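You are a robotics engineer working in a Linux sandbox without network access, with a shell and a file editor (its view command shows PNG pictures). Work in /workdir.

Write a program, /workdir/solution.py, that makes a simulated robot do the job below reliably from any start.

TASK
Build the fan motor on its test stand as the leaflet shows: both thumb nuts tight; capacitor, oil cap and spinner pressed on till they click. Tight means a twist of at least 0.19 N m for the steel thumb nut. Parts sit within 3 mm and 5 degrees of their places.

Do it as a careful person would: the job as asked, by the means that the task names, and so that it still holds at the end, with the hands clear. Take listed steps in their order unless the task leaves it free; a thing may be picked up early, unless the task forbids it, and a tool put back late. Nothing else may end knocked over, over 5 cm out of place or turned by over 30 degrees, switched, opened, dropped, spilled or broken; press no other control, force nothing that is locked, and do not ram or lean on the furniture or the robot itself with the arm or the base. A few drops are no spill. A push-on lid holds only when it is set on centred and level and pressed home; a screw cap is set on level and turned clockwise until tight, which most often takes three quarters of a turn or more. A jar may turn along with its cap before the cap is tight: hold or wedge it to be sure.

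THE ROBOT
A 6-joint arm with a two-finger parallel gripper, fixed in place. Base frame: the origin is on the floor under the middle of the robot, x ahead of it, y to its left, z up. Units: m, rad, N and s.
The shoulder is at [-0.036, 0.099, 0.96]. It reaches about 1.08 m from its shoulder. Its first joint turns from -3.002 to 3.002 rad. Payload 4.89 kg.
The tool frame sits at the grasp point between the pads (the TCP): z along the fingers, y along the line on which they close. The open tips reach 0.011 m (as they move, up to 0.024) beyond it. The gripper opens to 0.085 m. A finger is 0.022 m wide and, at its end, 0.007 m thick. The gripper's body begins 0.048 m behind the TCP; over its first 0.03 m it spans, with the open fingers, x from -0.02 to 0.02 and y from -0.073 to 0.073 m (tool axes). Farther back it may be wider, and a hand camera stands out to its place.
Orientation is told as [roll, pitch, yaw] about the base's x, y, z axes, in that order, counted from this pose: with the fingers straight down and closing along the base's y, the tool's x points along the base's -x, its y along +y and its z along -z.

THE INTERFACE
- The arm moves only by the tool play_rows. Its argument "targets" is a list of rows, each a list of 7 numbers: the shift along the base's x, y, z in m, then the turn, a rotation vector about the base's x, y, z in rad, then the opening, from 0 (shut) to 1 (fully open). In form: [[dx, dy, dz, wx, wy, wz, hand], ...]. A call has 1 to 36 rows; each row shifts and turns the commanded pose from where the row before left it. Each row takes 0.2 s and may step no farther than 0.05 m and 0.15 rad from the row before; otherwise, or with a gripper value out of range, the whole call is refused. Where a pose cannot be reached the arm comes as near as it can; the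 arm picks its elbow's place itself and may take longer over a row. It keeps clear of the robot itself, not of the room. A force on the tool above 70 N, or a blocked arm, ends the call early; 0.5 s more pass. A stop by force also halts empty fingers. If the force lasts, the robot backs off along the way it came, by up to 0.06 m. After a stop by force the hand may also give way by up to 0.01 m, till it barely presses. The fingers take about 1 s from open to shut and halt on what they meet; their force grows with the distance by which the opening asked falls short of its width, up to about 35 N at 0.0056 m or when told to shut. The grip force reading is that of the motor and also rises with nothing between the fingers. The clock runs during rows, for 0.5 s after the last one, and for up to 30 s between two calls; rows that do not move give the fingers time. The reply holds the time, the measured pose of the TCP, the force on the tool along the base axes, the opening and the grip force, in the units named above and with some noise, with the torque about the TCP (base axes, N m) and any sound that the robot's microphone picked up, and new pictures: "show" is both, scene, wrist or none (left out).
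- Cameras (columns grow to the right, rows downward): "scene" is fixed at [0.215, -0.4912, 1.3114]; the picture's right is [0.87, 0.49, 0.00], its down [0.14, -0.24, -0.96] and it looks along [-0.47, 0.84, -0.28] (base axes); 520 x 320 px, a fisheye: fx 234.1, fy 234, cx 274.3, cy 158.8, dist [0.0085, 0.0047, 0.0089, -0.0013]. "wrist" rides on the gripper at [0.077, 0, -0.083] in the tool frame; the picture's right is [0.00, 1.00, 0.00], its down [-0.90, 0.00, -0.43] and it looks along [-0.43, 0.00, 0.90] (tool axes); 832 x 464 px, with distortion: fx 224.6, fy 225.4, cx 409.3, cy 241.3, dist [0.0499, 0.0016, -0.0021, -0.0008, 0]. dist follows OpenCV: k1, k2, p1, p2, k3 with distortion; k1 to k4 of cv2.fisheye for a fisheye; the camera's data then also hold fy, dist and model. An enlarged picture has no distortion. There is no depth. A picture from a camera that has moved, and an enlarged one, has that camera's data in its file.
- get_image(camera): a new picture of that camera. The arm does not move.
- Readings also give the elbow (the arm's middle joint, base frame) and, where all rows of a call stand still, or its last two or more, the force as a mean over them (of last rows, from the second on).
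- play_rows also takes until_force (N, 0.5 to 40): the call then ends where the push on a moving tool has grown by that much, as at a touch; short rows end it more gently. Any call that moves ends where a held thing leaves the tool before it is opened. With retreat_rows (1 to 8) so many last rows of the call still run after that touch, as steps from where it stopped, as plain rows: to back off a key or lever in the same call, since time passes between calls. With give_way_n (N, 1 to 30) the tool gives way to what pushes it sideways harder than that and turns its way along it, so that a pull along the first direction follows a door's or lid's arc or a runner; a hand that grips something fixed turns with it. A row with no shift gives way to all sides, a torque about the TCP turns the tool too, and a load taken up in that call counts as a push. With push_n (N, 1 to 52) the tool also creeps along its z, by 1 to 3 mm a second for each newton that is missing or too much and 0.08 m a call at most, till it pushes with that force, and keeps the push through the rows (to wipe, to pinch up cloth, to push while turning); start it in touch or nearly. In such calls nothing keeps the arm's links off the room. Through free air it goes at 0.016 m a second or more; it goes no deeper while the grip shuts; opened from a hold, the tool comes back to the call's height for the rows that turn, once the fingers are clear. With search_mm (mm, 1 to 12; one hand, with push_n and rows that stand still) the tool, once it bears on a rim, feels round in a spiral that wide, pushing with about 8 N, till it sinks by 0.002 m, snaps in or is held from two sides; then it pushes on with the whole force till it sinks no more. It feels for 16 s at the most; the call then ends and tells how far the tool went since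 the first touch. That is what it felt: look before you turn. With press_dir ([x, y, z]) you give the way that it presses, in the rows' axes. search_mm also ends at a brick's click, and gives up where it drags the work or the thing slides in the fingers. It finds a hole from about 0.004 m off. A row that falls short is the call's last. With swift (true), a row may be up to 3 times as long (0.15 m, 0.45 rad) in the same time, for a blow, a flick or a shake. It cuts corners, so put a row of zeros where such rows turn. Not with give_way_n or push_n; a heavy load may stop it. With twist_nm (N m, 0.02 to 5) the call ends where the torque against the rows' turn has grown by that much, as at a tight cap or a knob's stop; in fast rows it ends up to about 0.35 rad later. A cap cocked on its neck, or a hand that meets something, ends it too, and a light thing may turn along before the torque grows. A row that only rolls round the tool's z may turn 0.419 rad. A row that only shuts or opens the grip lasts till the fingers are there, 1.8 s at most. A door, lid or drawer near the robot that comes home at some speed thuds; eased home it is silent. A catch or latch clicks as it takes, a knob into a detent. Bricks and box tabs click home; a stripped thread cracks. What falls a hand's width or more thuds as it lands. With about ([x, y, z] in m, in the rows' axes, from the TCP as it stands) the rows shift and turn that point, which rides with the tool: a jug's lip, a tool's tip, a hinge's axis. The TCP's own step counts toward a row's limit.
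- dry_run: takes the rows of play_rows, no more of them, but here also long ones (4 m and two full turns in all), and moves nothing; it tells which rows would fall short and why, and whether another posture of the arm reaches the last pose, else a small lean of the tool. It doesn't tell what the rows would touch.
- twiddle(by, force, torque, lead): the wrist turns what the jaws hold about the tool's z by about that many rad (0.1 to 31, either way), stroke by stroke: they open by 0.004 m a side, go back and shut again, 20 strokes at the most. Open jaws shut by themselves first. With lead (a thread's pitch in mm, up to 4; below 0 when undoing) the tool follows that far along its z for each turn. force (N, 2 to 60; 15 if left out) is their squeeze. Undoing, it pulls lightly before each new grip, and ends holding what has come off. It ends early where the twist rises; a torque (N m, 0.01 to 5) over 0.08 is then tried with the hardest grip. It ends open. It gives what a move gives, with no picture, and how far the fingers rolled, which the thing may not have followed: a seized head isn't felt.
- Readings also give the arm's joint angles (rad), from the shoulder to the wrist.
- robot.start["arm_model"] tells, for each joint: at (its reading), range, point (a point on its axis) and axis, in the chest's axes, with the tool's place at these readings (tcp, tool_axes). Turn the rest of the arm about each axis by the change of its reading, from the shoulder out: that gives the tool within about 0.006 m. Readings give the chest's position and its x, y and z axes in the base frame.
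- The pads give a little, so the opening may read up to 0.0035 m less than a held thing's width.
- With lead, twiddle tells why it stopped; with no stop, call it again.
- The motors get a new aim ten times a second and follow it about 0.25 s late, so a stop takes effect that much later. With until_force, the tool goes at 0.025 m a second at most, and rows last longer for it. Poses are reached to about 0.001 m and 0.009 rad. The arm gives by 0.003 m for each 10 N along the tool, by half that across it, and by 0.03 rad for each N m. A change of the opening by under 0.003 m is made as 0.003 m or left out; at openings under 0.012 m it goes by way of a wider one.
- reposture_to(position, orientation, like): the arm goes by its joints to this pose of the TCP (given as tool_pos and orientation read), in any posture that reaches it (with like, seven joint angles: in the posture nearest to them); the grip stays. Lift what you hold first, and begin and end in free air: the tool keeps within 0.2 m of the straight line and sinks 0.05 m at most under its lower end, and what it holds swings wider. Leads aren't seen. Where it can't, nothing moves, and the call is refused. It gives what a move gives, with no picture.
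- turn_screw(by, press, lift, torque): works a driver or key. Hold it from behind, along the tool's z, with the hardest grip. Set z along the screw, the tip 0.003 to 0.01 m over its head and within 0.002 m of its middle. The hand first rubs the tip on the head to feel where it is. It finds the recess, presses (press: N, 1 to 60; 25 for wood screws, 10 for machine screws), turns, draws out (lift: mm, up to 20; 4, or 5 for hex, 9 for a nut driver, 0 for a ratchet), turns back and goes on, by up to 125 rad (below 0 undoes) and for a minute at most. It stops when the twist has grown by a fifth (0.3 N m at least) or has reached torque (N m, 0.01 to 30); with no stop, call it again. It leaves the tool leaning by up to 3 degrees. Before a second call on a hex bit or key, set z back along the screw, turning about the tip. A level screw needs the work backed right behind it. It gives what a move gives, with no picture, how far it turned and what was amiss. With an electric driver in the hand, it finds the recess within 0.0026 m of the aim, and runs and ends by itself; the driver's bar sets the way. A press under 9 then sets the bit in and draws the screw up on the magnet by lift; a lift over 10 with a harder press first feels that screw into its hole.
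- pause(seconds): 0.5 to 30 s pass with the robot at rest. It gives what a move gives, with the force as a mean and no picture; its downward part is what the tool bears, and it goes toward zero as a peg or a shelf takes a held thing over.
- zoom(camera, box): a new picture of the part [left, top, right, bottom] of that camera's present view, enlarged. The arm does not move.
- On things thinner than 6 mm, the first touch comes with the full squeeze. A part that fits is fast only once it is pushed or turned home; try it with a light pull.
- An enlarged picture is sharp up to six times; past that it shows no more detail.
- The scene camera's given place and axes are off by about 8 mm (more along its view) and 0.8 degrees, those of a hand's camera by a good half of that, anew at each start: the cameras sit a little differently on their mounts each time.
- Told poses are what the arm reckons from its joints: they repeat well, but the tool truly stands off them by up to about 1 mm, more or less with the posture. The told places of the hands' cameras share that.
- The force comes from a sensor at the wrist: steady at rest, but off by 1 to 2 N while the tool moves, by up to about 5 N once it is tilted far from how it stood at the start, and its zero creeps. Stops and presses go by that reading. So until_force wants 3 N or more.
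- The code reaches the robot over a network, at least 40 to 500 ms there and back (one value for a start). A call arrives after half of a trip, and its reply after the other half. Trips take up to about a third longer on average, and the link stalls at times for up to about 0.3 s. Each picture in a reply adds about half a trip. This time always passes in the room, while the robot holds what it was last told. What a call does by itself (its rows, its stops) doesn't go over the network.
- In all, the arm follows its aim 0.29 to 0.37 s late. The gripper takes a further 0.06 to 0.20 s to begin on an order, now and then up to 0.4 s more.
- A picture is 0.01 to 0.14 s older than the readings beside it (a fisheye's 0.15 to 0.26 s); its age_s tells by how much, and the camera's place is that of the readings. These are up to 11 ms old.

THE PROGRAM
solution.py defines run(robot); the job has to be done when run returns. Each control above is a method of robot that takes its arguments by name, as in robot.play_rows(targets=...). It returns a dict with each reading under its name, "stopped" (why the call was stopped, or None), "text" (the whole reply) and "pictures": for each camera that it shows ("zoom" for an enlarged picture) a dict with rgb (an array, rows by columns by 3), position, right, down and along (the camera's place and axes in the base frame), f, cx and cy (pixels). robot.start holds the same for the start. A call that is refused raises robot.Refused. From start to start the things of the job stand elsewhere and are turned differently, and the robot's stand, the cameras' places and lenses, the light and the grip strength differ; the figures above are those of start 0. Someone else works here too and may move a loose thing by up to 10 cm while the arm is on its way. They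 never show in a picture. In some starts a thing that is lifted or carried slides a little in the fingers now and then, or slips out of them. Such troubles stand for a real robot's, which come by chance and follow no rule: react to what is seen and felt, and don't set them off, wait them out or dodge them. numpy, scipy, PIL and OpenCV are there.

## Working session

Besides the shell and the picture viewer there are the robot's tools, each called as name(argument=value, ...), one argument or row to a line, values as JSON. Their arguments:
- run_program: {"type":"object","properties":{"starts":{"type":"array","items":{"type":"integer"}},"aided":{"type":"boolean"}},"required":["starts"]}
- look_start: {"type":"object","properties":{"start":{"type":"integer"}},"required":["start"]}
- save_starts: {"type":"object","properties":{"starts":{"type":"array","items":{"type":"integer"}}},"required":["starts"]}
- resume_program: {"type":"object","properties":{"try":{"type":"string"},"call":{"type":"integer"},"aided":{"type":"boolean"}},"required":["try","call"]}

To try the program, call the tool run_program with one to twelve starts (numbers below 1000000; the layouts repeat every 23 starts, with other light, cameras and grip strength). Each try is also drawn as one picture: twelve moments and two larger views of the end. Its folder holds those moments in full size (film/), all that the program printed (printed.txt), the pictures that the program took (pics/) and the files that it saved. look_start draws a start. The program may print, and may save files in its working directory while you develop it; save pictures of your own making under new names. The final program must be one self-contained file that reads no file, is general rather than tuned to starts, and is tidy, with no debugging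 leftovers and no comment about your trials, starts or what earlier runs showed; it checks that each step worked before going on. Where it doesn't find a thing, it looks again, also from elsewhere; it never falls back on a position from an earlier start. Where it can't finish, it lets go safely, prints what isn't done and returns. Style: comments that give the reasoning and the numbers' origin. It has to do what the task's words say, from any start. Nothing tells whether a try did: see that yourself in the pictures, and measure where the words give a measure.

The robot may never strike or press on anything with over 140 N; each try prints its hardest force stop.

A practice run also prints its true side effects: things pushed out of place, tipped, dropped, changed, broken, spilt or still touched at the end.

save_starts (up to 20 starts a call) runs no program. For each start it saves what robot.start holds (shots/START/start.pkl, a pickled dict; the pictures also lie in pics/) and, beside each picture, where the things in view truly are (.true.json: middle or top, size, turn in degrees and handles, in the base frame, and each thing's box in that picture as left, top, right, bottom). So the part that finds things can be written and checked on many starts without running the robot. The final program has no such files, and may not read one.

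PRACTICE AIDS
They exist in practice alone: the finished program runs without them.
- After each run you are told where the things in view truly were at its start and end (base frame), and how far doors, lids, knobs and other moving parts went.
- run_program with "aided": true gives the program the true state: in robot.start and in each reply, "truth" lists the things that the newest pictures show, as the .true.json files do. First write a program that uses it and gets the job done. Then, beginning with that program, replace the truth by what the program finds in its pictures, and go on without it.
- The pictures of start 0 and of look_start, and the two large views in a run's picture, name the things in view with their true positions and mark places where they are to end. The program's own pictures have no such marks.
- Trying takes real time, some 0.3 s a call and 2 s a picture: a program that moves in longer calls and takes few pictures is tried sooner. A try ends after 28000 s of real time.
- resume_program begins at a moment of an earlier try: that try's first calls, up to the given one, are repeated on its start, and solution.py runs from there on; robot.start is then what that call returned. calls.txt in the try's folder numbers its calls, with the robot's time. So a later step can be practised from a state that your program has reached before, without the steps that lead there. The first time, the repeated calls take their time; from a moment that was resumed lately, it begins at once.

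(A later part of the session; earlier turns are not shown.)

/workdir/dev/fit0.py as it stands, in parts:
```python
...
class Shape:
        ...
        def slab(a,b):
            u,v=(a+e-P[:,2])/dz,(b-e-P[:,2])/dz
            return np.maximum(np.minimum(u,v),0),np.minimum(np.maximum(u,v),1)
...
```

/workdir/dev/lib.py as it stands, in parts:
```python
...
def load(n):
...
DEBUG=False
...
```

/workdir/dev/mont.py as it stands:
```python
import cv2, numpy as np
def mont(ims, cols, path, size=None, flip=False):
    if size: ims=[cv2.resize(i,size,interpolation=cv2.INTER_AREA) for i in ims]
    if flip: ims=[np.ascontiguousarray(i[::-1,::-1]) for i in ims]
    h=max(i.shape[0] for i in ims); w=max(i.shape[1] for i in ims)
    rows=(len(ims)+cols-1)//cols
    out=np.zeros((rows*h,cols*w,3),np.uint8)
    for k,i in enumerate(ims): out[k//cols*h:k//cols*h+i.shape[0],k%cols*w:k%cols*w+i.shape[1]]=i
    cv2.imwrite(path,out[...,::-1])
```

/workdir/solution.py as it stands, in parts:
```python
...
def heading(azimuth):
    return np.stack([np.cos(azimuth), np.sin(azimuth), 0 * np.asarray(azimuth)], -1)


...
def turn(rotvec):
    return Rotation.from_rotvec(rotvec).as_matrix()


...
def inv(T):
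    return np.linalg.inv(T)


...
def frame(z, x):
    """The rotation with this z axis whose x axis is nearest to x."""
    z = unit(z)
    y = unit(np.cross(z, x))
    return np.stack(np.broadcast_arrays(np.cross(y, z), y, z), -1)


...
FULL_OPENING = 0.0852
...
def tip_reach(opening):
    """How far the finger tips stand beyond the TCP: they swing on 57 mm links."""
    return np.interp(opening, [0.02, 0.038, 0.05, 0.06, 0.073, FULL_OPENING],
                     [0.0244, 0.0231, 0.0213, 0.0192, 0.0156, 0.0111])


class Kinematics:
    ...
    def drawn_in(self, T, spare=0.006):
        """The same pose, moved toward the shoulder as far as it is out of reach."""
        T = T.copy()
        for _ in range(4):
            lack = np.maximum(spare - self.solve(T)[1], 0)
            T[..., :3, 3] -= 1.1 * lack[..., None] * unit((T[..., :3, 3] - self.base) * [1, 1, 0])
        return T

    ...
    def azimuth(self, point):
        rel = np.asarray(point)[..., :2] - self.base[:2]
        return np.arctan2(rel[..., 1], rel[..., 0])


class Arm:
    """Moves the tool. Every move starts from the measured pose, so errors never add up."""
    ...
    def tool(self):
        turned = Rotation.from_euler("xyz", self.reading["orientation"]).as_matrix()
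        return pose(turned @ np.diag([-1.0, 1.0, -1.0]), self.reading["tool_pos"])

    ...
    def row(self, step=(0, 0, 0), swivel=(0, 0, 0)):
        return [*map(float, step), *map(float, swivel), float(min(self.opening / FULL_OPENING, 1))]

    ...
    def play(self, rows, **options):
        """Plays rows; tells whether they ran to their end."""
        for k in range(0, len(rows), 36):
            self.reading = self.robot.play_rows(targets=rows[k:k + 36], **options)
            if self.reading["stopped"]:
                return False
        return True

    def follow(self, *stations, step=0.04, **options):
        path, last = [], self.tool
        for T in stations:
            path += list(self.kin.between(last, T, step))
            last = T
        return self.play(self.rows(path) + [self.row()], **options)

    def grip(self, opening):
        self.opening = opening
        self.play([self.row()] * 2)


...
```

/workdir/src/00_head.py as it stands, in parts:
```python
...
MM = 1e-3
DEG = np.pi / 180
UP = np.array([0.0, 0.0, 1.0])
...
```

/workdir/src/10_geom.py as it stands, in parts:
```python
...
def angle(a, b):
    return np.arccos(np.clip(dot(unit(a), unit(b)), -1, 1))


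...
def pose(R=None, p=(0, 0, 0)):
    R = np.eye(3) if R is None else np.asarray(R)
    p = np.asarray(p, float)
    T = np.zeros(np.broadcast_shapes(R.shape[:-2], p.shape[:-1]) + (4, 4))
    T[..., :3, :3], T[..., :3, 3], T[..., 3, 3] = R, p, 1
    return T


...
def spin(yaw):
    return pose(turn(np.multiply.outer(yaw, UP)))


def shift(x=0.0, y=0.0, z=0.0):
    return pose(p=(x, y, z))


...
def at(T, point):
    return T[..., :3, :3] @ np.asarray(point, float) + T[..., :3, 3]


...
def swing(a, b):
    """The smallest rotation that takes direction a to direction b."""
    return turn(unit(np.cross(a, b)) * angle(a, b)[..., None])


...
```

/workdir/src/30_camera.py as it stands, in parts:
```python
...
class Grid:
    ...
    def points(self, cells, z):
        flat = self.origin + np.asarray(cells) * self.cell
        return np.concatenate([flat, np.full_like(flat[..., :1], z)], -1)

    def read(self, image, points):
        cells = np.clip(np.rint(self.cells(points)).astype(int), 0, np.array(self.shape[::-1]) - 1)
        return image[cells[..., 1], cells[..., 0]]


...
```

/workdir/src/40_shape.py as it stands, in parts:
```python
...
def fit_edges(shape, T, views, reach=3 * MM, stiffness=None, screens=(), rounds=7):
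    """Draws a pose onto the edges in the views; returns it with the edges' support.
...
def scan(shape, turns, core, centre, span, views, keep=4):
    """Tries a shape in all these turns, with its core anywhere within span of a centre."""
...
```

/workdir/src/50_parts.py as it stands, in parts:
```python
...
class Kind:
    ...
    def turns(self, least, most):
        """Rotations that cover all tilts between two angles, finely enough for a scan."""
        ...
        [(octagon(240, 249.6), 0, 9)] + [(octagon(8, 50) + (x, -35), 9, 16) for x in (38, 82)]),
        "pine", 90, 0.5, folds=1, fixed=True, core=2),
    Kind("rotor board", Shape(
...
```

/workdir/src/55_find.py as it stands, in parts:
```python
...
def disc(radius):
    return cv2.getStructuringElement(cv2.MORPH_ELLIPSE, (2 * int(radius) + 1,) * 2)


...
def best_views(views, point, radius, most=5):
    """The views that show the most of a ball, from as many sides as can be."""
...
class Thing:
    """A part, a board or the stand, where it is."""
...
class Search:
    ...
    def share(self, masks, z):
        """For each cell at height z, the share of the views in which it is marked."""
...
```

```bash
cd /workdir && cat src/55_find.py; cat dev/lib.py dev/t10.py dev/collect.py
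```

```text
# ------------------------------------------------------------- finding parts
# A colour is told by a = log(red / green) and b = log(green / blue). Shade hardly changes
# them, and a colour cast only shifts them; they are shifted back until felt is at (0, 0).

BENCH_COLOUR = np.array([0.40, 0.43])
STAND_COLOUR = np.array([-0.13, -0.03])
COLOURS = {
    "slate": lambda a, b: (abs(a + 0.135) < 0.05) & (abs(b + 0.03) < 0.065),
    "grey": lambda a, b: (abs(a + 0.005) < 0.075) & (abs(b + 0.105) < 0.09),
    "white": lambda a, b: (abs(a) < 0.07) & (abs(b - 0.02) < 0.085),
    "red": lambda a, b: (a > 0.45) & (b < 0.25 * a),
    "teal": lambda a, b: (a < -0.3) & (abs(b + 0.05) < 0.15),
    "blue": lambda a, b: b < -0.3,
    "yellow": lambda a, b: (abs(a - 0.15) < 0.19) & (b > a + 0.45),
    "bronze": lambda a, b: (a > 0.25) & (b > a + 0.19) & (b < a + 0.7),
    "copper": lambda a, b: (a > 0.5) & (b > 0.55 * a) & (b < a + 0.2),
    "pine": lambda a, b: (abs(a - 0.16) < 0.1) & (abs(b - 0.27) < 0.15),
    "wood": lambda a, b: (a > 0.085) & (b > 0.45 * a + 0.08),
}


def chroma(rgb):
    tone = np.log(cv2.GaussianBlur(rgb.astype(np.float32), (0, 0), 1.3) + 8)
    return tone[..., :2] - tone[..., 1:]


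def cast_by_bench(pictures):
    """The colour cast, from the commonest brown in some pictures: that of the bench top."""
    colours = np.vstack([chroma(rgb)[::4, ::4].reshape(-1, 2) for rgb in pictures])
    middle = BENCH_COLOUR + [0.05, 0.12]    # workshop light is warm
    for radius in (0.2, 0.15, 0.1):
        near = np.linalg.norm(colours - middle, axis=1) < radius
        middle = np.median(colours[near], axis=0) if near.any() else middle
    return middle - BENCH_COLOUR


def cast_by_stand(views, stand):
    """The colour cast, more exactly, from the stand's plain plate."""
    spots = apply(stand, np.mgrid[-70:71:10, -45:46:10, 13:14].reshape(3, -1).T * MM)
    seen = [sample(chroma(view.rgb), view.project(spots)[None])[0][view.shows(view.project(spots))]
            for view in views]
    return np.median(np.vstack(seen), axis=0) - STAND_COLOUR


def paints(rgb, cast):
    """For each colour, the pixels that have it. Glare has no colour: it is steel or pale pine."""
    a, b = np.moveaxis(chroma(rgb) - cast, -1, 0)
    masks = {name: np.uint8(test(a, b)) for name, test in COLOURS.items()}
    masks["grey"] |= (rgb.min(2) > 240) | (rgb.min(2) > 215) & masks["white"]
    pale = (rgb[..., 0] > 235) & (b > 0.12)
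    masks["pine"] |= pale
    masks["ground"] = masks["wood"] | masks["slate"] | pale
    return masks


def disc(radius):
    return cv2.getStructuringElement(cv2.MORPH_ELLIPSE, (2 * int(radius) + 1,) * 2)


def silhouette(view, points, grow):
    """The pixels that a thing covers, from the points of its skin."""
    mask = np.zeros(view.rgb.shape[:2], np.uint8)
    pixels = view.project(points)
    shown = view.shows(pixels, 0)
    if shown.any():
        u, v = np.rint(pixels[shown]).astype(int).T
        mask[v, u] = 1
        mask = cv2.dilate(mask, disc((grow + 1.3 * MM) * view.scale(points[shown].mean(0))))
    return mask


def best_views(views, point, radius, most=5):
    """The views that show the most of a ball, from as many sides as can be."""
    def margin(view):
        pixel = view.project(point)
        return min(*pixel, *(view.size - pixel)) / abs(view.scale(point)) / radius

    left, chosen = sorted((v for v in views if margin(v) > 0.3), key=margin, reverse=True), []
    while left and len(chosen) < most:
        chosen.append(max(left, key=lambda v: min(margin(v), 1) * min(
            [angle(v.eye - point, other.eye - point) for other in chosen] + [0.5])))
        left.remove(chosen[-1])
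    return chosen


class Thing:
    """A part, a board or the stand, where it is."""

    def __init__(self, kind, T, support=1.0):
        self.kind, self.pose, self.support = kind, T, support

    @property
    def centre(self):
        return at(self.pose, self.kind.core)

    @property
    def skin(self):
        return apply(self.pose, self.kind.shape.skin)


def screens(point, radius, things):
    """The things that may hide something of this radius at this point."""
    return [(t.kind.shape, t.pose) for t in things if t.kind not in BOARDS and np.linalg.norm(
        at(t.pose, t.kind.shape.middle) - point) < t.kind.shape.radius + radius + 0.02]


class Search:
    """Looks for parts in a set of views: colour proposes a place, and edges decide."""

    def __init__(self, views, bench, cast, known=()):
        self.views, self.bench, self.known = views, bench, []
        corners = np.vstack([view.footprint(bench) for view in views])
        middle = np.median(corners, axis=0)
        self.grid = Grid(np.maximum(corners.min(0), middle - 0.65),
                         np.minimum(corners.max(0), middle + 0.65), 2 * MM)
        self.paint = {view: paints(view.rgb, cast) for view in views}
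        self.taken = {view: np.zeros(view.rgb.shape[:2], np.uint8) for view in views}
        for thing in known:
            self.add(thing)
        self.backdrop = {view: self.wide_areas(view) for view in views}

    def add(self, thing):
        """Takes a thing as known. Parts may lie on a board, the stand's plate or the fan."""
        self.known.append(thing)
        if thing.kind not in (FAN, *BOARDS):
            skin = thing.skin[thing.kind.shape.skin[:, 2] > (15 * MM if thing.kind is STAND else -1)]
            for view in self.views:
                self.taken[view] |= silhouette(view, skin, 1 * MM)

    def wide_areas(self, view):
        """What is not wood and is wider than any part: floor, mat, leaflet, the hand itself."""
        cell = 3 * MM * view.scale(view.on_level(view.size / 2, self.bench))
        other = 1 - (self.paint[view]["ground"] | self.taken[view])
        other = cv2.resize(np.float32(other), None, fx=1 / cell, fy=1 / cell, interpolation=cv2.INTER_AREA)
        wide = np.uint8(cv2.GaussianBlur(other * (1 - cv2.resize(
            self.paint[view]["teal"], other.shape[::-1])), (0, 0), 8) > 0.66)
        joined = cv2.morphologyEx(np.uint8(other > 0.5), cv2.MORPH_OPEN, disc(1))
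        for _ in range(24):
            wide = cv2.dilate(wide, np.ones((3, 3))) & joined
        return cv2.resize(cv2.dilate(wide, disc(1)), tuple(view.size), interpolation=cv2.INTER_NEAREST)

    def share(self, masks, z):
        """For each cell at height z, the share of the views in which it is marked."""
        seen, marked = np.zeros((2, *self.grid.shape), np.float32)
        for view, mask in zip(self.views, masks):
            flat = view.from_above(mask + 1, self.grid, z)
            seen += flat > 0
            marked += flat > 1
        return marked / (seen + 0.5) * (seen > 1)

    def seeds(self, kind):
        """Places where the views agree on a patch of the part's colour and size, clearest first."""
        masks = [self.paint[view][kind.colour] & ~self.taken[view] for view in self.views]
        if kind.colour in ("grey", "white"):
            masks = [mask & ~self.backdrop[view] for view, mask in zip(self.views, masks)]
        levels = self.bench + np.arange(8, 12 if kind.fixed else 64, 4) * MM
        sigma, strength = 0.6 * kind.patch / self.grid.cell, []
        for z in levels:
            agreed = self.share(masks, z) ** 2
            strength.append(cv2.GaussianBlur(agreed, (0, 0), sigma)
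                            - cv2.GaussianBlur(agreed, (0, 0), 2 * sigma))
        level, best = np.argmax(strength, axis=0), np.max(strength, axis=0)
        peaks = (best == cv2.dilate(best, np.ones((2 * int(1.5 * sigma) + 1,) * 2))) & (best > 0.004)
        return [self.grid.points([u, v], levels[level[v, u]])
                for v, u in sorted(np.argwhere(peaks), key=lambda cell: -best[tuple(cell)])]

    def stands_out(self, thing, views):
        """Whether a thing shows its colour, and the bench or something known shows around it."""
        contrast, ground = [], []
        for view in views:
            inner = silhouette(view, thing.skin, 0) > self.taken[view]
            outer = silhouette(view, thing.skin, 7 * MM) > silhouette(view, thing.skin, 2 * MM)
            if inner.any() and outer.any():
                paint = self.paint[view]
                contrast.append(paint[thing.kind.colour][inner].mean() - paint[thing.kind.colour][outer].mean())
                ground.append((paint["ground"] | paint["teal"] | self.taken[view])[outer].mean())
        return len(ground) > 0 and np.mean(contrast) > 0.06 and np.mean(ground) > 0.35

    def settle(self, kind, T, views):
        """Fits a rough pose; what nearly stands upright is also tried as standing quite upright."""
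        shape, hiding = kind.shape, screens(at(T, kind.core), kind.shape.radius, self.known)
        reach = max(2 * MM, shape.radius / 14)
        things = []
        if not kind.fixed:
            things.append(Thing(kind, *fit_edges(shape, T, views, reach, screens=hiding)))
            T = things[0].pose
        if angle(T[:3, 2], UP) < kind.vague:
            T = pose(swing(T[:3, 2], UP) @ T[:3, :3], at(T, kind.core)) @ shift(*-kind.core)
            level = np.diag([30, 30, 30, 1e5, 1e5, 2.0])
            if kind.fixed:
                T[2, 3], level[2, 2] = self.bench, 1e5
            T, support = fit_edges(shape, T, views, reach, level, hiding)
            things.append(Thing(kind, T, support + 0.03))
        return [t for t in things if -2 * MM < t.skin[:, 2].min() - self.bench < 32 * MM]

    def recognise(self, kind, seed, tilts, guesses=()):
        """The best pose of a kind of part near a seed, or None."""
        views = best_views(self.views, seed, kind.patch, 9 if kind.fixed else 5)
        if len(views) < 2:
            return None
        poses = list(guesses)
        for least, most in tilts:
            poses += list(scan(kind.shape, kind.turns(least, most), kind.core,
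                               seed - min(0.25 * kind.patch, 8 * MM) * UP, 4 * MM + 0.4 * kind.patch,
                               views, 4 if most or kind.fixed else 1))
        best = max((thing for T in poses for thing in self.settle(kind, T, views)),
                   key=lambda thing: thing.support, default=None)
        if DEBUG and best: print('   ', kind.name, np.round(np.array(tilts)/DEG).ravel(), seed.round(3), round(best.support, 2), self.stands_out(best, views))
        if best and best.support > 0.55 * kind.clear and self.stands_out(best, views):
            return best
        return None

    def find(self, kind, count, thorough):
        """Up to count parts of a kind: only clear ones, or else the best at any tilt."""
        seeds, found = self.seeds(kind), []
        for tilts in kind.tilts if thorough else kind.tilts[:1]:
            for seed in seeds[:count + (3 if kind.folds else 6)]:
                thing = self.recognise(kind, seed, tilts)
                if thing is None:
                    continue
                rivals = [t for t in found if np.linalg.norm(t.centre - thing.centre) < kind.patch]
                if all(rival.support < thing.support for rival in rivals):
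                    found = [t for t in found if t not in rivals] + [thing]
                found.sort(key=lambda t: -t.support)
                if len(found) >= count and found[count - 1].support > kind.clear:
                    return found[:count]
        return [thing for thing in found if thorough or thing.support > kind.clear][:count]

    def complete(self, wanted):
        """Adds what is lacking of (kind, count) pairs. Doubtful things are left till the end,
        when everything that they might be taken for is known."""
        for thorough in (False, True):
            for kind, count in wanted:
                lacking = count - sum(thing.kind is kind for thing in self.known)
                for thing in self.find(kind, lacking, thorough) if lacking > 0 else ():
                    self.add(thing)


import glob, pickle, time, sys, os
sys.path.insert(0,'/workdir/dev')
from mont import mont
for _f in sorted(glob.glob('/workdir/src/*.py')): exec(compile(open(_f).read(), _f, 'exec'))
np.set_printoptions(precision=4, suppress=True, linewidth=170)
def load(n):
    d=pickle.load(open(glob.glob(f'/workdir/runs/01[01]_start{n}/log.pkl')[0],'rb'))
    for l in d['log']:
        l['pic']['rgb']=cv2.imdecode(np.frombuffer(l['pic']['rgb'],np.uint8),1)
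    cal=f'/workdir/dev/cal/{n}.pkl'
    c=pickle.load(open(cal,'rb')) if os.path.exists(cal) else None
    for l in d['log'][1:]: l['view']=View(l['pic'],l['tool'],c[0] if c else np.eye(4))
    d['survey']=[l['view'] for l in d['log'] if l['tag'] in('survey','cal')]
    if c:
        for v,p in zip(d['survey'],c[2]): v.pose=p
        d['z']=c[1]; d['mount']=c[0]
    th={}
    for l in [d['start']]+d['log']:
        for t in l['truth'] or []: th[t['name'],tuple(t['centre'])]=t
    d['things']=list(th.values())
    return d
TRUE={'motor test stand':STAND,'run capacitor':CAPACITOR,'rubber mount':MOUNT,'red rear':REAR,'sleeve bearing':BEARING,'felt ring':FELT,'wound stator':STATOR,'cage rotor':ROTOR,'yellow spacer':SPACER,'silver front':FRONT,'thumb nut':NUT,'oil cap':CAP,'fan blade':FAN,'spinner':SPINNER}
def kind_of(name):
    for k,v in TRUE.items():
        if k in name: return v
def seeing(views,c,r=0.01): return [v for v in views if v.shows(v.project(np.array(c)),r*v.scale(np.array(c)))]
DEBUG=False
BYNAME={k.name:k for k in TRUE.values()}
def known_of(n):
    cast,f=pickle.load(open(f'/workdir/dev/cal/found{n}.pkl','rb')); k=[Thing(BYNAME[a],T,s) for a,T,s in f if s>.8*BYNAME[a].clear or a=='rotor']
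    for nm,T,s,t in pickle.load(open(f'/workdir/dev/cal/fit{n}.pkl','rb')):
        th=Thing(BYNAME[nm],T)
        if all(np.linalg.norm(th.centre-o.centre)>.008 for o in k): k.append(th)
    return cast,k
BYNAME.update({b.name:b for b in BOARDS})
from draw import *
import lib
lib.DEBUG='-v' in sys.argv
bp=pickle.load(open('dev/boards.pkl','rb'))
for n in [int(a) for a in sys.argv[1:] if a!='-v']:
    d=load(n); vs=d['survey']; fits=pickle.load(open(f'dev/cal/fit{n}.pkl','rb')); t0=time.time(); rep=[]
    S=Search(vs,d['z'],cast_by_bench([v.rgb for v in vs])); S.complete([(STAND,1)]); c2=cast_by_stand(vs,S.known[0].pose)
    S=Search(vs,d['z'],c2,S.known); S.complete([(b,1) for b in BOARDS]); t1=time.time(); S.complete(KIT); known=S.known
    for K,cnt in KIT:
        if sum(t.kind is K for t in known)<cnt: rep.append('MISSING '+K.name)
    for K,T,t in [(kind_of(t['name']),T,t) for nm,T,s,t in fits]+[(BOARDS[k],bp[n,k],None) for k in (0,1)]:
        c=[th for th in known if th.kind is K]
        if not c: rep.append('no '+K.name); continue
        th=min(c,key=lambda th:np.linalg.norm(th.centre-at(T,K.core))); e=np.linalg.norm(th.centre-at(T,K.core))/MM; a=angle(T[:3,2-2*K.fixed],th.pose[:3,2-2*K.fixed])/DEG
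        if K.reversible: a=min(a,180-a)
        if K is SPINNER: a=abs(angle(th.pose[:3,2],UP)/DEG-t['tilt']); e=max(0,e-4)
        if e>2 or a>4: rep.append('%s e%.1f a%.0f s%.2f'%(K.name,e,a,th.support))
    print(n,'t',round(t1-t0),round(time.time()-t1),' '.join('%s%d'%(t.kind.name.split()[-1][:3],100*t.support) for t in known if t.support<t.kind.clear+.03),rep,flush=True)
    pickle.dump((c2,[(t.kind.name,t.pose,t.support) for t in known]),open(f'dev/cal/found{n}.pkl','wb'))
import pickle
LOG=[]
def snap(arm, P, mag, tag, c=None):
    w = arm.robot.start['pictures']['wrist']
    if c is None:
        T0 = Arm(arm.robot).tool
        C = arm.tool @ inv(T0) @ pose(np.array([w['right'], w['down'], w['along']]).T, w['position'])
        q = at(inv(C), P); x = q[:2]/q[2]; r2 = x@x
        c = x*(1+w['dist'][0]*r2)*w['f']+[w['cx'], w['cy']]
    h = np.array([416, 232])/mag; c = np.clip(c, h, np.array([832, 464])-h)
    z = arm.robot.zoom(camera='wrist', box=[float(v) for v in (*(c-h), *(c+h))])
    LOG.append(dict(tag=tag, pic=z['pictures']['zoom'], tool=arm.tool, width=arm.width, truth=z.get('truth')))
def aim(P, R, dist, off):
    ray = R @ np.array([-np.sin(off), 0, np.cos(off)])
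    return pose(R, P-dist*ray-R@CAMERA)
def run(robot):
    arm = Arm(robot); kin = arm.kin
    az = kin.azimuth(arm.tool[:3, 3])
    arm.follow(pose(tool_axes(az, 10*DEG), kin.base*[1,1,0]+0.56*heading(az)+1.15*UP), show='wrist')
    LOG.append(dict(tag='wide', pic=arm.reading['pictures']['wrist'], tool=arm.tool, truth=arm.reading['truth']))
    st = [t for t in arm.reading['truth']+robot.start['truth'] if t['name']=='motor test stand'][0]
    az = kin.azimuth(st['centre']); B = kin.base*[1,1,0]+0.76*UP
    for r, lean, off, offs in ((0.665, 0, 7, (-35, -21, -7, 7, 21, 35)), (0.87, 17, 10, (33, 22, 11, 0, -11, -22, -33))):
        for o in offs:
            a = az+o*DEG; P = B+r*heading(a)
            T = aim(P, tool_axes(a, lean*DEG), 0.37 if lean==0 else 0.41, off*DEG)
            ok = arm.follow(T); snap(arm, P, 2.4, 'survey')
            if not ok or not kin.reaches(T): print('short', r, o)
    P = B+0.71*heading(az)
    for yaw, lean, toward in ((-100, 0, 0), (-55, 35, -55), (0, 35, 0), (0, -15, 0), (55, 35, 55), (100, 0, 0)):
        T = aim(P, tool_axes(az+yaw*DEG, lean*DEG, az+toward*DEG), 0.30 if lean<1 else 0.33, 5*DEG)
        if not kin.reaches(T): print('unreach', yaw, lean)
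        ok = arm.follow(kin.drawn_in(T)); snap(arm, P, 2.4, 'cal')
        if not ok: print('short', yaw, lean, arm.reading['stopped'])
    snap(arm, None, 2.8, 'fingers', c=[416, 320])
    things = {}
    for l in LOG:
        for t in l['truth'] or []:
            if any(k in t['name'] for k in ('mount','bracket','bearing','felt','wound','rotor','spacer','fan blade','thumb','oil cap','spinner','run capacitor')) and 'board' not in t['name']:
                things[t['name'], tuple(t['centre'])] = t
    print(len(things))
    felt = 0
    for t in sorted(things.values(), key=lambda t: -kin.azimuth(t['centre'])):
        if 'felt' in t['name']:
            felt += 1
            if felt > 1: continue
        P = np.array(t['centre']); a = kin.azimuth(P); r = np.linalg.norm((P-kin.base)[:2])
        for side, back in ((-0.07, 0.0), (0.07, 0.09)):
            rc = min(r-back, 0.80-0.6*back); h = 0.25+max(0, P[2]-0.78)
            lean = max(0, np.arctan2(r-rc, 0.76+h-P[2])-20*DEG)
            R = tool_axes(a, lean); C = B+rc*heading(a)+side*heading(a+np.pi/2)+h*UP
            ok = arm.follow(kin.drawn_in(pose(R, C-R@CAMERA)))
            if not ok: print('short', t['name'])
            snap(arm, P, np.linalg.norm(C-P)*464/225/(max(t['size'])*0.8+0.09), t['name']); LOG[-1]['thing'] = t
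    for l in LOG: l['pic'] = dict(l['pic'], rgb=cv2.imencode('.png', l['pic']['rgb'])[1].tobytes())
    pickle.dump(dict(start=dict(robot.start), log=LOG), open('log.pkl', 'wb'))
```

View /workdir/start0/pics/000_scene.png

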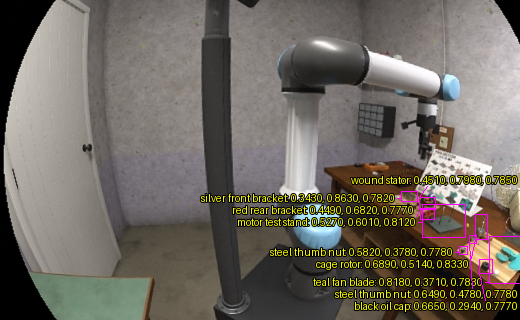

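View /workdir/start0/pics/000_wrist.png

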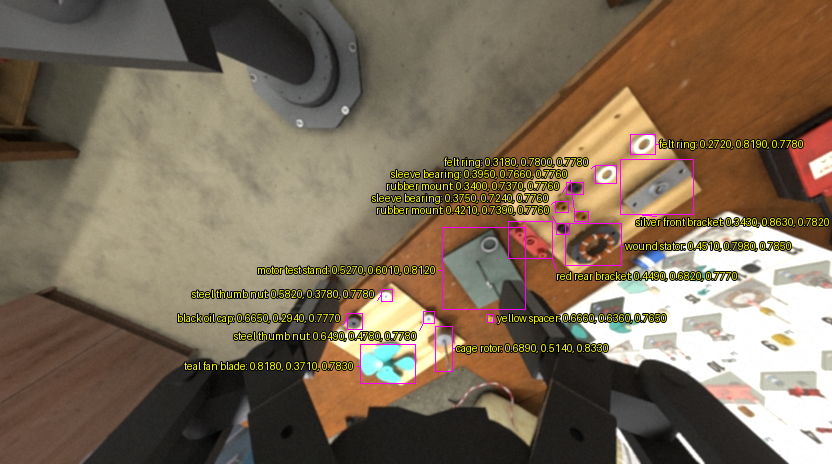

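```bash
cd /workdir && cat dev/t14.py dev/draw.py dev/mont.py; ls runs runs/010_start0 runs/010_start0/film; python3 - <<'E'
import json
d=json.load(open('shots/0/pics/000_wrist.true.json')) if __import__('os').path.exists('shots/0/pics/000_wrist.true.json') else None
for t in (d if isinstance(d,list) else d.get('things',d)): print(t)
E
```

```text
from draw import *
acc={0:[],1:[]}; poses={}
for n in range(23):
    d=load(n); cast,known=known_of(n); vs=d['survey']
    grid=Grid([0,0],[1.2,1.2],2*MM); z=d['z']+.009
    seen=sum(np.float32(v.from_above(np.ones(v.rgb.shape[:2],np.uint8),grid,z)) for v in vs)
    m=np.uint8(sum(np.float32(v.from_above(painted(v.rgb,'pine',cast),grid,z)) for v in vs)>.5*seen+.01)
    m=cv2.morphologyEx(m,cv2.MORPH_OPEN,disc(3))
    cs=sorted(cv2.findContours(m,0,1)[0],key=cv2.contourArea)[-2:]
    rs=sorted([cv2.minAreaRect(c) for c in cs],key=lambda r:r[0][0]-r[0][1]); line=''
    for k,(c,wh,a) in enumerate(rs):
        while a>0: a-=90; wh=wh[::-1]
        T=shift(*grid.points(c,d['z']))@spin(a*DEG)
        S=Shape(blocks=[(octagon(*((240,250),(250,270))[k]),0,9)])
        T,s=fit_edges(S,T,vs,10*MM,np.diag([30,30,1e4,1e4,1e4,3]),rounds=9); poses[n,k]=T
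        line+=' | %s %s %.0f s%.2f'%(T[:2,3].round(3),np.array(wh).round()*2,np.arctan2(T[1,0],T[0,0])/DEG,s)
        P=apply(T,np.stack(np.meshgrid(np.arange(-300,300)*.0005,np.arange(300,-300,-1)*.0005,[.016]),-1).reshape(-1,3)).reshape(600,600,3)
        best=np.full((600,600),9.); im=np.zeros((600,600,3),np.uint8)
        for v in vs:
            px=v.project(P); w=np.where(v.shows(px),angle(v.eye-P,UP),9); sel=w<best; best[sel]=w[sel]; im[sel]=sample(v.rgb,px)[sel]
        acc[k].append(im)
    print(n,line)
pickle.dump(poses,open('dev/boards.pkl','wb'))
ims=[cv2.resize(np.uint8(np.clip(np.median(acc[k],0)*1.3,0,255)),(900,900),interpolation=cv2.INTER_CUBIC) for k in (0,1)]
for im in ims:
    for t in range(0,900,30): cv2.line(im,(t,0),(t,8+8*(t%150==0)),(255,255,255)); cv2.line(im,(0,t),(8+8*(t%150==0),t),(255,255,255))
mont(ims,2,'pics/v.png')
from lib import *
def overlay(view, items, crop=None, size=None, dots=True):
    im=view.rgb.copy(); off=np.zeros(2); k=1
    if crop is not None:
        c=view.project(crop[0]); h=crop[1]*view.scale(crop[0]); k=size/(2*h); off=c-h
        im=cv2.warpAffine(im,np.array([[k,0,-off[0]*k],[0,k,-off[1]*k]]),(size,size),flags=cv2.INTER_CUBIC)
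    for it in items:
        S,T=it[:2]; col=it[2] if len(it)>2 else (0,255,0)
        _,px,_,ln=outline_in(view,S,T)
        for u in (px[ln>0]-off)*k: cv2.circle(im,tuple(np.round(u*16).astype(int)),14,col,-1,cv2.LINE_AA,4)
    return np.ascontiguousarray(im[::-1,::-1])
def label(im,t,y=16):
    cv2.putText(im,t,(3,y),0,.5,(0,0,0),3); cv2.putText(im,t,(3,y),0,.5,(255,255,255),1); return im
def fit_dims(make,dims,free,obs,reaches=(3,2,1.5,1,.7,.5,.5,.5)):
    """obs: list of [T, views]; joint fit of poses and dims"""
    dims=dict(dims)
    for rc in reaches:
        S=make(**dims); Ss=[make(**dict(dims,**{f:dims[f]+1e-3})) for f in free]
        n=len(free); H=np.eye(n)*1e-2; g=np.zeros(n)
        for o in obs:
            o[0]=T=fit_edges(S,o[0],o[1],rc*MM,rounds=3)[0] if rc<=1 else o[0]
            Js=[];rs=[];ws=[]
            c=at(T,S.middle)
            for v in o[1]:
                P,px,nr,ln=outline_in(v,S,T); ok=ln>.3
                if ok.sum()<8: continue
                sc=v.scale(c); wd=max(rc*MM*sc,2); off,cl=nearest_edge(v,px[ok],nr[ok],int(np.ceil(wd)))
                cols=[]
                for S2 in Ss:
                    p2=outline_in(v,S2,T)[1]
                    cols.append(dot(p2-px,nr)[ok]/1e-3 if p2.shape==px.shape else 0*off)
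                flat=(px-v.centre)/v.f; pull=np.c_[nr,-dot(nr,flat)]@v.pose[:3,:3].T*v.scale(P)[:,None]
                Js.append(np.c_[np.array(cols).T,pull[ok]*MM,np.cross(P-c,pull)[ok]*.03]);rs.append(off);ws.append(cl*ln[ok]/sc/MM/(1+(off/(.35*wd))**2))
            J=np.vstack(Js);r=np.concatenate(rs);w=np.concatenate(ws)
            A=(J.T*w)@J; b=(J.T*w)@r; A[n:,n:]+=np.eye(6)*1e-1
            K=np.linalg.inv(A[n:,n:]); H+=A[:n,:n]-A[:n,n:]@K@A[n:,:n]; g+=b[:n]-A[:n,n:]@K@b[n:]
            o[2:]=[(K,A[n:,:n],b[n:],c)]
        x=np.linalg.solve(H,g)
        for f,e in zip(free,x): dims[f]+=e
        for o in obs:
            K,B,b,c=o[2]; s=K@(b-B@x); o[0]=pose(turn(s[3:]*.03),c+s[:3]*MM)@shift(*-c)@o[0]
    return dims
import cv2, numpy as np
def mont(ims, cols, path, size=None, flip=False):
    if size: ims=[cv2.resize(i,size,interpolation=cv2.INTER_AREA) for i in ims]
    if flip: ims=[np.ascontiguousarray(i[::-1,::-1]) for i in ims]
    h=max(i.shape[0] for i in ims); w=max(i.shape[1] for i in ims)
    rows=(len(ims)+cols-1)//cols
    out=np.zeros((rows*h,cols*w,3),np.uint8)
    for k,i in enumerate(ims): out[k//cols*h:k//cols*h+i.shape[0],k%cols*w:k%cols*w+i.shape[1]]=i
    cv2.imwrite(path,out[...,::-1])
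runs:
002_start1
004_start0
005_start0
006_start0
007_start0
008_start0
009_start0
009_start5
010_start0
010_start1
010_start10
010_start11
010_start2
010_start3
010_start4
010_start5
010_start6
010_start7
010_start8
010_start9
011_start12
011_start13
011_start14
011_start15
011_start16
011_start17
011_start18
011_start19
011_start20
011_start21
011_start22

runs/010_start0:
calls.txt
film
film.png
log.pkl
pics
printed.txt
solution.py

runs/010_start0/film:
00_0s.png
01_12s.png
02_22s.png
03_36s.png
04_49s.png
05_67s.png
06_79s.png
07_89s.png
08_99s.png
09_112s.png
10_127s.png
11_139s.png
{'name': 'motor test stand', 'centre': [0.527, 0.601, 0.812], 'size': [0.17, 0.12, 0.104], 'yaw': -145.0, 'tilt': 0, 'foot_top_z': [0.76, 0.864], 'box': [442, 227, 525, 309]}
{'name': 'rubber mount', 'centre': [0.34, 0.737, 0.776], 'size': [0.018, 0.018, 0.014], 'yaw': 136.0, 'tilt': 0, 'foot_top_z': [0.769, 0.783], 'box': [566, 182, 583, 194]}
{'name': 'rubber mount', 'centre': [0.421, 0.739, 0.776], 'size': [0.018, 0.018, 0.014], 'yaw': -68.0, 'tilt': 0, 'foot_top_z': [0.769, 0.783], 'box': [556, 223, 569, 234]}
{'name': 'red rear bracket', 'centre': [0.449, 0.682, 0.777], 'size': [0.088, 0.036, 0.024], 'yaw': 49.0, 'tilt': 19, 'foot_top_z': [0.76, 0.794], 'box': [508, 221, 552, 258]}
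{'name': 'sleeve bearing', 'centre': [0.375, 0.724, 0.776], 'size': [0.016, 0.016, 0.014], 'yaw': 66.0, 'tilt': 0, 'foot_top_z': [0.769, 0.783], 'box': [555, 201, 568, 212]}
{'name': 'felt ring', 'centre': [0.272, 0.819, 0.778], 'size': [0.028, 0.028, 0.007], 'yaw': -40.0, 'tilt': 0, 'foot_top_z': [0.775, 0.782], 'box': [630, 134, 655, 154]}
{'name': 'sleeve bearing', 'centre': [0.395, 0.766, 0.776], 'size': [0.016, 0.016, 0.014], 'yaw': 77.0, 'tilt': 0, 'foot_top_z': [0.769, 0.783], 'box': [574, 211, 588, 221]}
{'name': 'felt ring', 'centre': [0.318, 0.78, 0.778], 'size': [0.028, 0.028, 0.007], 'yaw': -40.0, 'tilt': 0, 'foot_top_z': [0.775, 0.782], 'box': [595, 165, 616, 183]}
{'name': 'wound stator', 'centre': [0.451, 0.798, 0.785], 'size': [0.086, 0.058, 0.032], 'yaw': -40.0, 'tilt': 0, 'foot_top_z': [0.769, 0.801], 'box': [565, 223, 621, 265]}
{'name': 'cage rotor', 'centre': [0.689, 0.514, 0.833], 'size': [0.039, 0.039, 0.12], 'yaw': 150.0, 'tilt': 3, 'foot_top_z': [0.771, 0.894], 'box': [435, 326, 452, 371]}
{'name': 'yellow spacer', 'centre': [0.666, 0.636, 0.765], 'size': [0.014, 0.014, 0.011], 'yaw': -127.0, 'tilt': 0, 'foot_top_z': [0.76, 0.771], 'box': [487, 314, 493, 322]}
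{'name': 'silver front bracket', 'centre': [0.343, 0.863, 0.782], 'size': [0.088, 0.036, 0.027], 'yaw': -40.0, 'tilt': 0, 'foot_top_z': [0.769, 0.796], 'box': [620, 159, 693, 214]}
{'name': 'teal fan blade', 'centre': [0.818, 0.371, 0.783], 'size': [0.15, 0.15, 0.028], 'yaw': 90.0, 'tilt': 1, 'foot_top_z': [0.767, 0.799], 'box': [360, 344, 415, 383]}
{'name': 'steel thumb nut', 'centre': [0.582, 0.378, 0.778], 'size': [0.025, 0.025, 0.019], 'yaw': -174.0, 'tilt': 0, 'foot_top_z': [0.769, 0.788], 'box': [381, 289, 392, 301]}
{'name': 'steel thumb nut', 'centre': [0.649, 0.478, 0.778], 'size': [0.025, 0.025, 0.019], 'yaw': -42.0, 'tilt': 0, 'foot_top_z': [0.769, 0.788], 'box': [423, 311, 434, 323]}
{'name': 'black oil cap', 'centre': [0.665, 0.294, 0.777], 'size': [0.034, 0.034, 0.017], 'yaw': 104.0, 'tilt': 0, 'foot_top_z': [0.769, 0.786], 'box': [347, 313, 362, 329]}
```

```bash
cd /workdir && python3 - <<'E'
import re
s=open('src/55_find.py').read()
s=s.replace('''        levels = self.bench + np.arange(8, 12 if kind.fixed else 64, 4) * MM
''','''        levels = self.bench + np.arange(8, 64, 4) * MM
''')
s=s.replace('''    def stands_out(self, thing, views):''','''    def slab(self, kind):
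        """The stand or a board, or None: each large patch of its colour is tried turned four ways."""
        agreed = self.share([self.paint[view][kind.colour] for view in self.views], self.bench + 0.01)
        agreed = cv2.morphologyEx(np.uint8(agreed > 0.4), cv2.MORPH_OPEN, disc(3))
        things = []
        for contour in cv2.findContours(agreed, cv2.RETR_EXTERNAL, cv2.CHAIN_APPROX_NONE)[0]:
            middle, size, yaw = cv2.minAreaRect(contour)
            middle = self.grid.points(middle, self.bench)
            free = all(np.linalg.norm(t.centre - middle) > 0.1 for t in self.known if t.kind.fixed)
            if min(size) * self.grid.cell < 1.2 * kind.patch or not free:
                continue
            rough = [shift(*middle) @ spin(yaw * DEG + k * np.pi / 2) for k in range(4)]
            rough += list(scan(kind.shape, kind.turns(0, 0), kind.core, middle + kind.core, 0.03,
                               best_views(self.views, middle, kind.patch, 9)))
            for T in rough:
                T[2, 3] = self.bench
                things.append(Thing(kind, *fit_edges(kind.shape, T, self.views, 8 * MM, FLAT, rounds=9)))
        best = max(things, key=lambda thing: thing.support, default=None)
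        if DEBUG and best: print('   ', kind.name, sorted(round(t.support, 2) for t in things)[-5:])
        return best if best and best.support > 0.6 * kind.clear else None

    def stands_out(self, thing, views):''')
s=s.replace('''        things = []
        if not kind.fixed:
            things.append(Thing(kind, *fit_edges(shape, T, views, reach, screens=hiding)))
            T = things[0].pose
        if angle(T[:3, 2], UP) < kind.vague:
            T = pose(swing(T[:3, 2], UP) @ T[:3, :3], at(T, kind.core)) @ shift(*-kind.core)
            level = np.diag([30, 30, 30, 1e5, 1e5, 2.0])
            if kind.fixed:
                T[2, 3], level[2, 2] = self.bench, 1e5
            T, support = fit_edges(shape, T, views, reach, level, hiding)
''','''        things = [Thing(kind, *fit_edges(shape, T, views, reach, screens=hiding))]
        T = things[0].pose
        if angle(T[:3, 2], UP) < kind.vague:
            T = pose(swing(T[:3, 2], UP) @ T[:3, :3], at(T, kind.core)) @ shift(*-kind.core)
            T, support = fit_edges(shape, T, views, reach, LEVEL, hiding)
''')
s=s.replace("views = best_views(self.views, seed, kind.patch, 9 if kind.fixed else 5)","views = best_views(self.views, seed, kind.patch)")
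s=s.replace("views, 4 if most or kind.fixed else 1))","views, 4 if most else 1))")
s=s.replace('''        seeds, found = self.seeds(kind), []
''','''        if kind.fixed:
            return [thing for thing in [self.slab(kind)] if thing]
        seeds, found = self.seeds(kind), []
''')
s=s.replace('''BENCH_COLOUR =''','''LEVEL = np.diag([30, 30, 30, 1e5, 1e5, 2.0])    # holds a fit upright
FLAT = np.diag([30, 30, 1e5, 1e5, 1e5, 2.0])    # and at its height, too
BENCH_COLOUR =''',1)
open('src/55_find.py','w').write(s)
s=open('dev/t10.py').read()
s=s.replace("lib.DEBUG='-v' in sys.argv","lib.DEBUG='-v' in sys.argv")
open('dev/t10.py','w').write(s)
E
export OMP_NUM_THREADS=1 OPENBLAS_NUM_THREADS=1; cp -r dev/cal dev/cal_old; time python3 dev/t10.py 0 -v | head -50
```

```text
    test stand [np.float64(0.21), np.float64(0.52), np.float64(0.52), np.float64(0.7), np.float64(0.7)]
    stator board [np.float64(0.3), np.float64(0.43), np.float64(0.43), np.float64(0.51), np.float64(0.51)]
    rotor board [np.float64(0.18), np.float64(0.42), np.float64(0.42), np.float64(0.5), np.float64(0.5)]
    fan blade [ 0. 20.] [0.815 0.376 0.777] 0.76 True
    red bracket [ 0. 20.] [0.439 0.676 0.773] 0.77 True
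    capacitor [  0.   0.   0. 180.] [0.479 0.932 0.781] 0.62 True
    spacer [  0.   0.   0. 180.] [0.665 0.634 0.773] 0.79 True
    felt ring [  0.   0.   0. 180.] [0.317 0.778 0.781] 0.93 True
    felt ring [  0.   0.   0. 180.] [0.271 0.82  0.781] 0.93 True
    stator [ 0. 20.] [0.449 0.79  0.801] 0.64 True
    silver bracket [ 0. 20.] [0.349 0.86  0.789] 0.71 True
    oil cap [  0.   0.   0. 180.] [0.665 0.294 0.785] 0.83 True
    rotor [  0.   0.   0. 180.] [0.689 0.514 0.813] 0.49 True
    thumb nut [  0.   0.   0. 180.] [0.647 0.48  0.789] 0.76 True
    thumb nut [  0.   0.   0. 180.] [0.581 0.378 0.789] 0.71 True
    rubber mount [  0.   0.   0. 180.] [0.419 0.74  0.781] 0.79 True
    rubber mount [  0.   0.   0. 180.] [0.339 0.738 0.781] 0.8 True
    spinner [  0.   0.   0. 180.] [0.697 0.26  0.781] 0.69 True
    bearing [  0.   0.   0. 180.] [0.395 0.768 0.773] 0.78 True
    bearing [  0.   0.   0. 180.] [0.375 0.726 0.773] 0.7 True
    bearing [  0.   0.   0. 180.] [1.031 0.574 0.769] 0.31 False
    bearing [  0.   0.   0. 180.] [0.375 0.726 0.773] 0.7 True
    bearing [  0.   0.   0. 180.] [1.031 0.574 0.769] 0.31 False
0 t 20 30 boa51 boa49 rot49 bea69 []
real	0m51.126s
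user	0m57.403s
sys	0m2.338s
```

```bash
cd /workdir && export OMP_NUM_THREADS=1 OPENBLAS_NUM_THREADS=1
sed -i 's/"pine", 90, 0.5, folds=1/"pine", 90, 0.4, folds=1/' src/50_parts.py
(python3 dev/t10.py $(seq 1 11) > dev/t10_a.txt 2>&1 &) ; (python3 dev/t10.py $(seq 12 22) > dev/t10_b.txt 2>&1 &) ; cat > build.sh <<'E'
#!/bin/bash
# usage: build.sh [extra dev files]
cd /workdir; cat src/*.py "$@" > solution.py
E
chmod +x build.sh; python3 -c "
import pickle
d=pickle.load(open('shots/0/start.pkl','rb'))
print({k:(v if k!='pictures' else list(v)) for k,v in d.items()})"
```

```text
{'stopped': None, 'text': 'clock: 0.0\ntool_pos: [0.3216, 0.4404, 1.1192]\norientation: [0.0, 0.0, 0.0]\nforce: [0.0, 0.0, 0.0]\nwrist_torque: [0.0, 0.0, 0.0]\nwidth: 0.0852\nfinger_force: 0.1\njoint angles: [0.77, 0.007, 0.0, 1.625, 1.632, 1.571, 0.77]\nelbow: [0.0572, 0.0071, 1.3849]\nchest position: [0.0001, -0.0, 0.9601]\nchest axes: [[1.0, 0.0, 0.0], [0.0, 1.0, 0.0], [0.0, 0.0, 1.0]]', 'clock': 0.0, 'tool_pos': [0.3216, 0.4404, 1.1192], 'orientation': [0.0, 0.0, 0.0], 'force': [0.0, 0.0, 0.0], 'wrist_torque': [0.0, 0.0, 0.0], 'width': 0.0852, 'finger_force': 0.1, 'joint angles': [0.77, 0.007, 0.0, 1.625, 1.632, 1.571, 0.77], 'elbow': [0.0572, 0.0071, 1.3849], 'chest position': [0.0001, -0.0, 0.9601], 'chest axes': [[1.0, 0.0, 0.0], [0.0, 1.0, 0.0], [0.0, 0.0, 1.0]], 'pictures': ['scene', 'wrist'], 'arm_model': {'at': [0.77039, 0.00716, 0.0, 1.62473, 1.63223, 1.57062, 0.76969], 'range': [[-2.96706, 2.96706], [-1.65806, 1.95477], [0.0, 0.0], [0.03491, 2.86234], [-1.15192, 4.76475], [-2.96706, 2.96706], [-3.05433, 3.05433]], 'point': [[0.06, 0.0, 0.0], [-0.0361, 0.099, 0.0], [-0.0361, 0.099, 0.0], [0.0573, 0.0071, 0.425], [0.3381, 0.2796, 0.4011], [0.2496, 0.3707, 0.4011], [0.3214, 0.4404, 0.3012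]], 'axis': [[0.0, 0.0, 1.0], [-0.6964, 0.7177, 0.0], [0.0, 0.0, 0.0], [-0.6964, 0.7177, 0.0], [0.6964, -0.7177, 0.0], [-0.7177, -0.6964, -0.0005], [0.0003, 0.0004, -1.0]], 'slides': [False, False, False, False, False, False, False], 'tcp': [0.3215, 0.4405, 0.1591], 'tool_axes': [[-1.0, -0.0006, -0.0003], [-0.0006, 1.0, 0.0004], [0.0003, 0.0004, -1.0]]}}
```

```bash
cd /workdir && cat > dev/mkexp.py <<'E'
# builds solution.py = src + embedded knowledge of a layout + an experiment file
import sys,pickle,glob,numpy as np
n=int(sys.argv[1]); cast,f=pickle.load(open(f'dev/cal/found{n}.pkl','rb')); c=pickle.load(open(f'dev/cal/{n}.pkl','rb'))
s=''.join(open(x).read() for x in sorted(glob.glob('src/*.py')))
s+='\nDEBUG=False\nnp.set_printoptions(precision=2,suppress=True,linewidth=200)\nBY={k.name:k for k in [STAND,*BOARDS]+[k for k,_ in KIT]}\n'
s+='KNOWN=[Thing(BY[a],np.array(T)) for a,T in %r]\nMOUNT_ERR=np.array(%r)\nBENCH=%r\nCAST=np.array(%r)\n'%([(a,T.round(6).tolist()) for a,T,_ in f],c[0].tolist(),float(c[1]),[float(x) for x in cast])
open('solution.py','w').write(s+open(sys.argv[2]).read())
E
cat > dev/exp1.py <<'E'
import pickle
LOG=[]
def snap(arm,tag,c=(416,330),mag=3.0):
    h=np.array([416,232])/mag; c=np.clip(c,h,np.array([832,464])-h)
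    z=arm.robot.zoom(camera='wrist',box=[float(v) for v in (*(c-h),*(c+h))])
    LOG.append(dict(tag=tag,pic=z['pictures']['zoom'],tool=arm.tool,width=arm.width,truth=z.get('truth')))
def say(arm,tag,S,G=None):
    r=arm.reading; T=inv(S)@arm.tool@(np.eye(4) if G is None else G)
    extra=[l for l in r['text'].split('\n') if not l.startswith(('clock','tool_pos','orientation','force','wrist_torque','width','finger_force','joint','elbow','chest'))]
    print(tag,'t%.0f'%r['clock'],T[:3,3]/MM,'F',np.array(r['force']),'w%.1f ff%.0f'%(r['width']/MM,r['finger_force']),extra)
def run(robot):
    arm=Arm(robot); kin=arm.kin; S=KNOWN[0].pose; used=[]
    syaw=np.arctan2(S[1,0],S[0,0])
    def near(y,period,ref): return ref+(y-ref+period/2)%period-period/2
    def hi(T,z=.98): T=T.copy(); T[2,3]=z; return kin.drawn_in(T)
    def put(K,tipz,width,goal,entry,squeeze=6,press=0,idx=0):
        th=[t for t in KNOWN if t.kind is K and t not in used][idx]; used.append(th); P=th.pose
        if P[2,2]<0: P=P@shift(z=K.shape.height)@pose(turn([np.pi,0,0]))
        az=kin.azimuth(P[:3,3]); yaw=near(np.arctan2(P[1,0],P[0,0]),2*np.pi/K.folds,az) if K.folds else az
        R=frame(-P[:3,2],-heading(yaw)); T=pose(R,at(P,[0,0,tipz*MM+tip_reach(width*MM)]))
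        arm.opening=min(width*MM+.016,FULL_OPENING)
        arm.follow(hi(arm.tool),hi(T),T@shift(z=-.03)); arm.follow(T,step=.005,until_force=6)
        arm.grip(max(width-squeeze,0)*MM); G=inv(T)@pose(frame(P[:3,2],heading(yaw)),P[:3,3]); say(arm,K.name+' gripped',P,G)
        G=inv(arm.tool)@T@G; G[1,3]=0
        arm.follow(arm.tool@shift(z=-.03),hi(arm.tool)); snap(arm,K.name+' held')
        y=near(syaw,np.pi,kin.azimuth(S[:3,3])); goal=np.array(goal)*MM
        def tool_at(z): return pose(spin(y)[:3,:3],at(S,[goal[0],goal[1],z]))@inv(G)
        arm.follow(hi(tool_at(0)),tool_at((entry+6)*MM)); arm.follow(tool_at((entry+3)*MM)); say(arm,' above',S,G); snap(arm,K.name+' above')
        for k in range(3):
            arm.follow(tool_at(goal[2]-.003),step=.004,until_force=5); say(arm,' down',S,G)
            z=(inv(S)@arm.tool@G)[2,3]
            if z<goal[2]+.003 or k==2: break
            arm.play([arm.row()]*5,push_n=8,search_mm=4); say(arm,' search',S,G)
            goal[:2]=(inv(S)@arm.tool@G)[:2,3]
        if press: arm.play([arm.row()]*10,push_n=press); say(arm,' press',S,G)
        if K is NUT:
            for k in range(4):
                arm.reading=robot.twiddle(by=31,force=15,torque=.25,lead=1.0); say(arm,' twiddle',S,G)
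                if arm.reading['stopped']: break
        arm.grip(min(width*MM+.012,FULL_OPENING)); arm.follow(arm.tool@shift(z=-.07)); snap(arm,K.name+' after')
    try:
        put(MOUNT,5,18,(-36,0,13),104,2); put(MOUNT,5,18,(36,0,13),104,2)
        put(REAR,2,36,(0,0,27),104)
        put(BEARING,7.5,15.6,(0,0,33),39); put(FELT,1,28,(0,0,39),47,2)
        put(STATOR,9,58,(0,0,44),97)
        put(ROTOR,85,5.4,(0,0,28),56)
        put(SPACER,4,14.2,(0,0,71),148)
        put(FRONT,11,36,(0,0,69),133)
        put(NUT,11,25,(-36,0,101),104); put(NUT,11,25,(36,0,101),104)
    finally:
        for l in LOG: l['pic']=dict(l['pic'],rgb=cv2.imencode('.png',l['pic']['rgb'])[1].tobytes())
        pickle.dump(dict(log=LOG),open('log.pkl','wb'))
E
python3 dev/mkexp.py 0 dev/exp1.py; cat dev/t10_a.txt dev/t10_b.txt
```

```text
1 t 23 49 rot36 []
12 t 21 51 spa55 rot46 []
```

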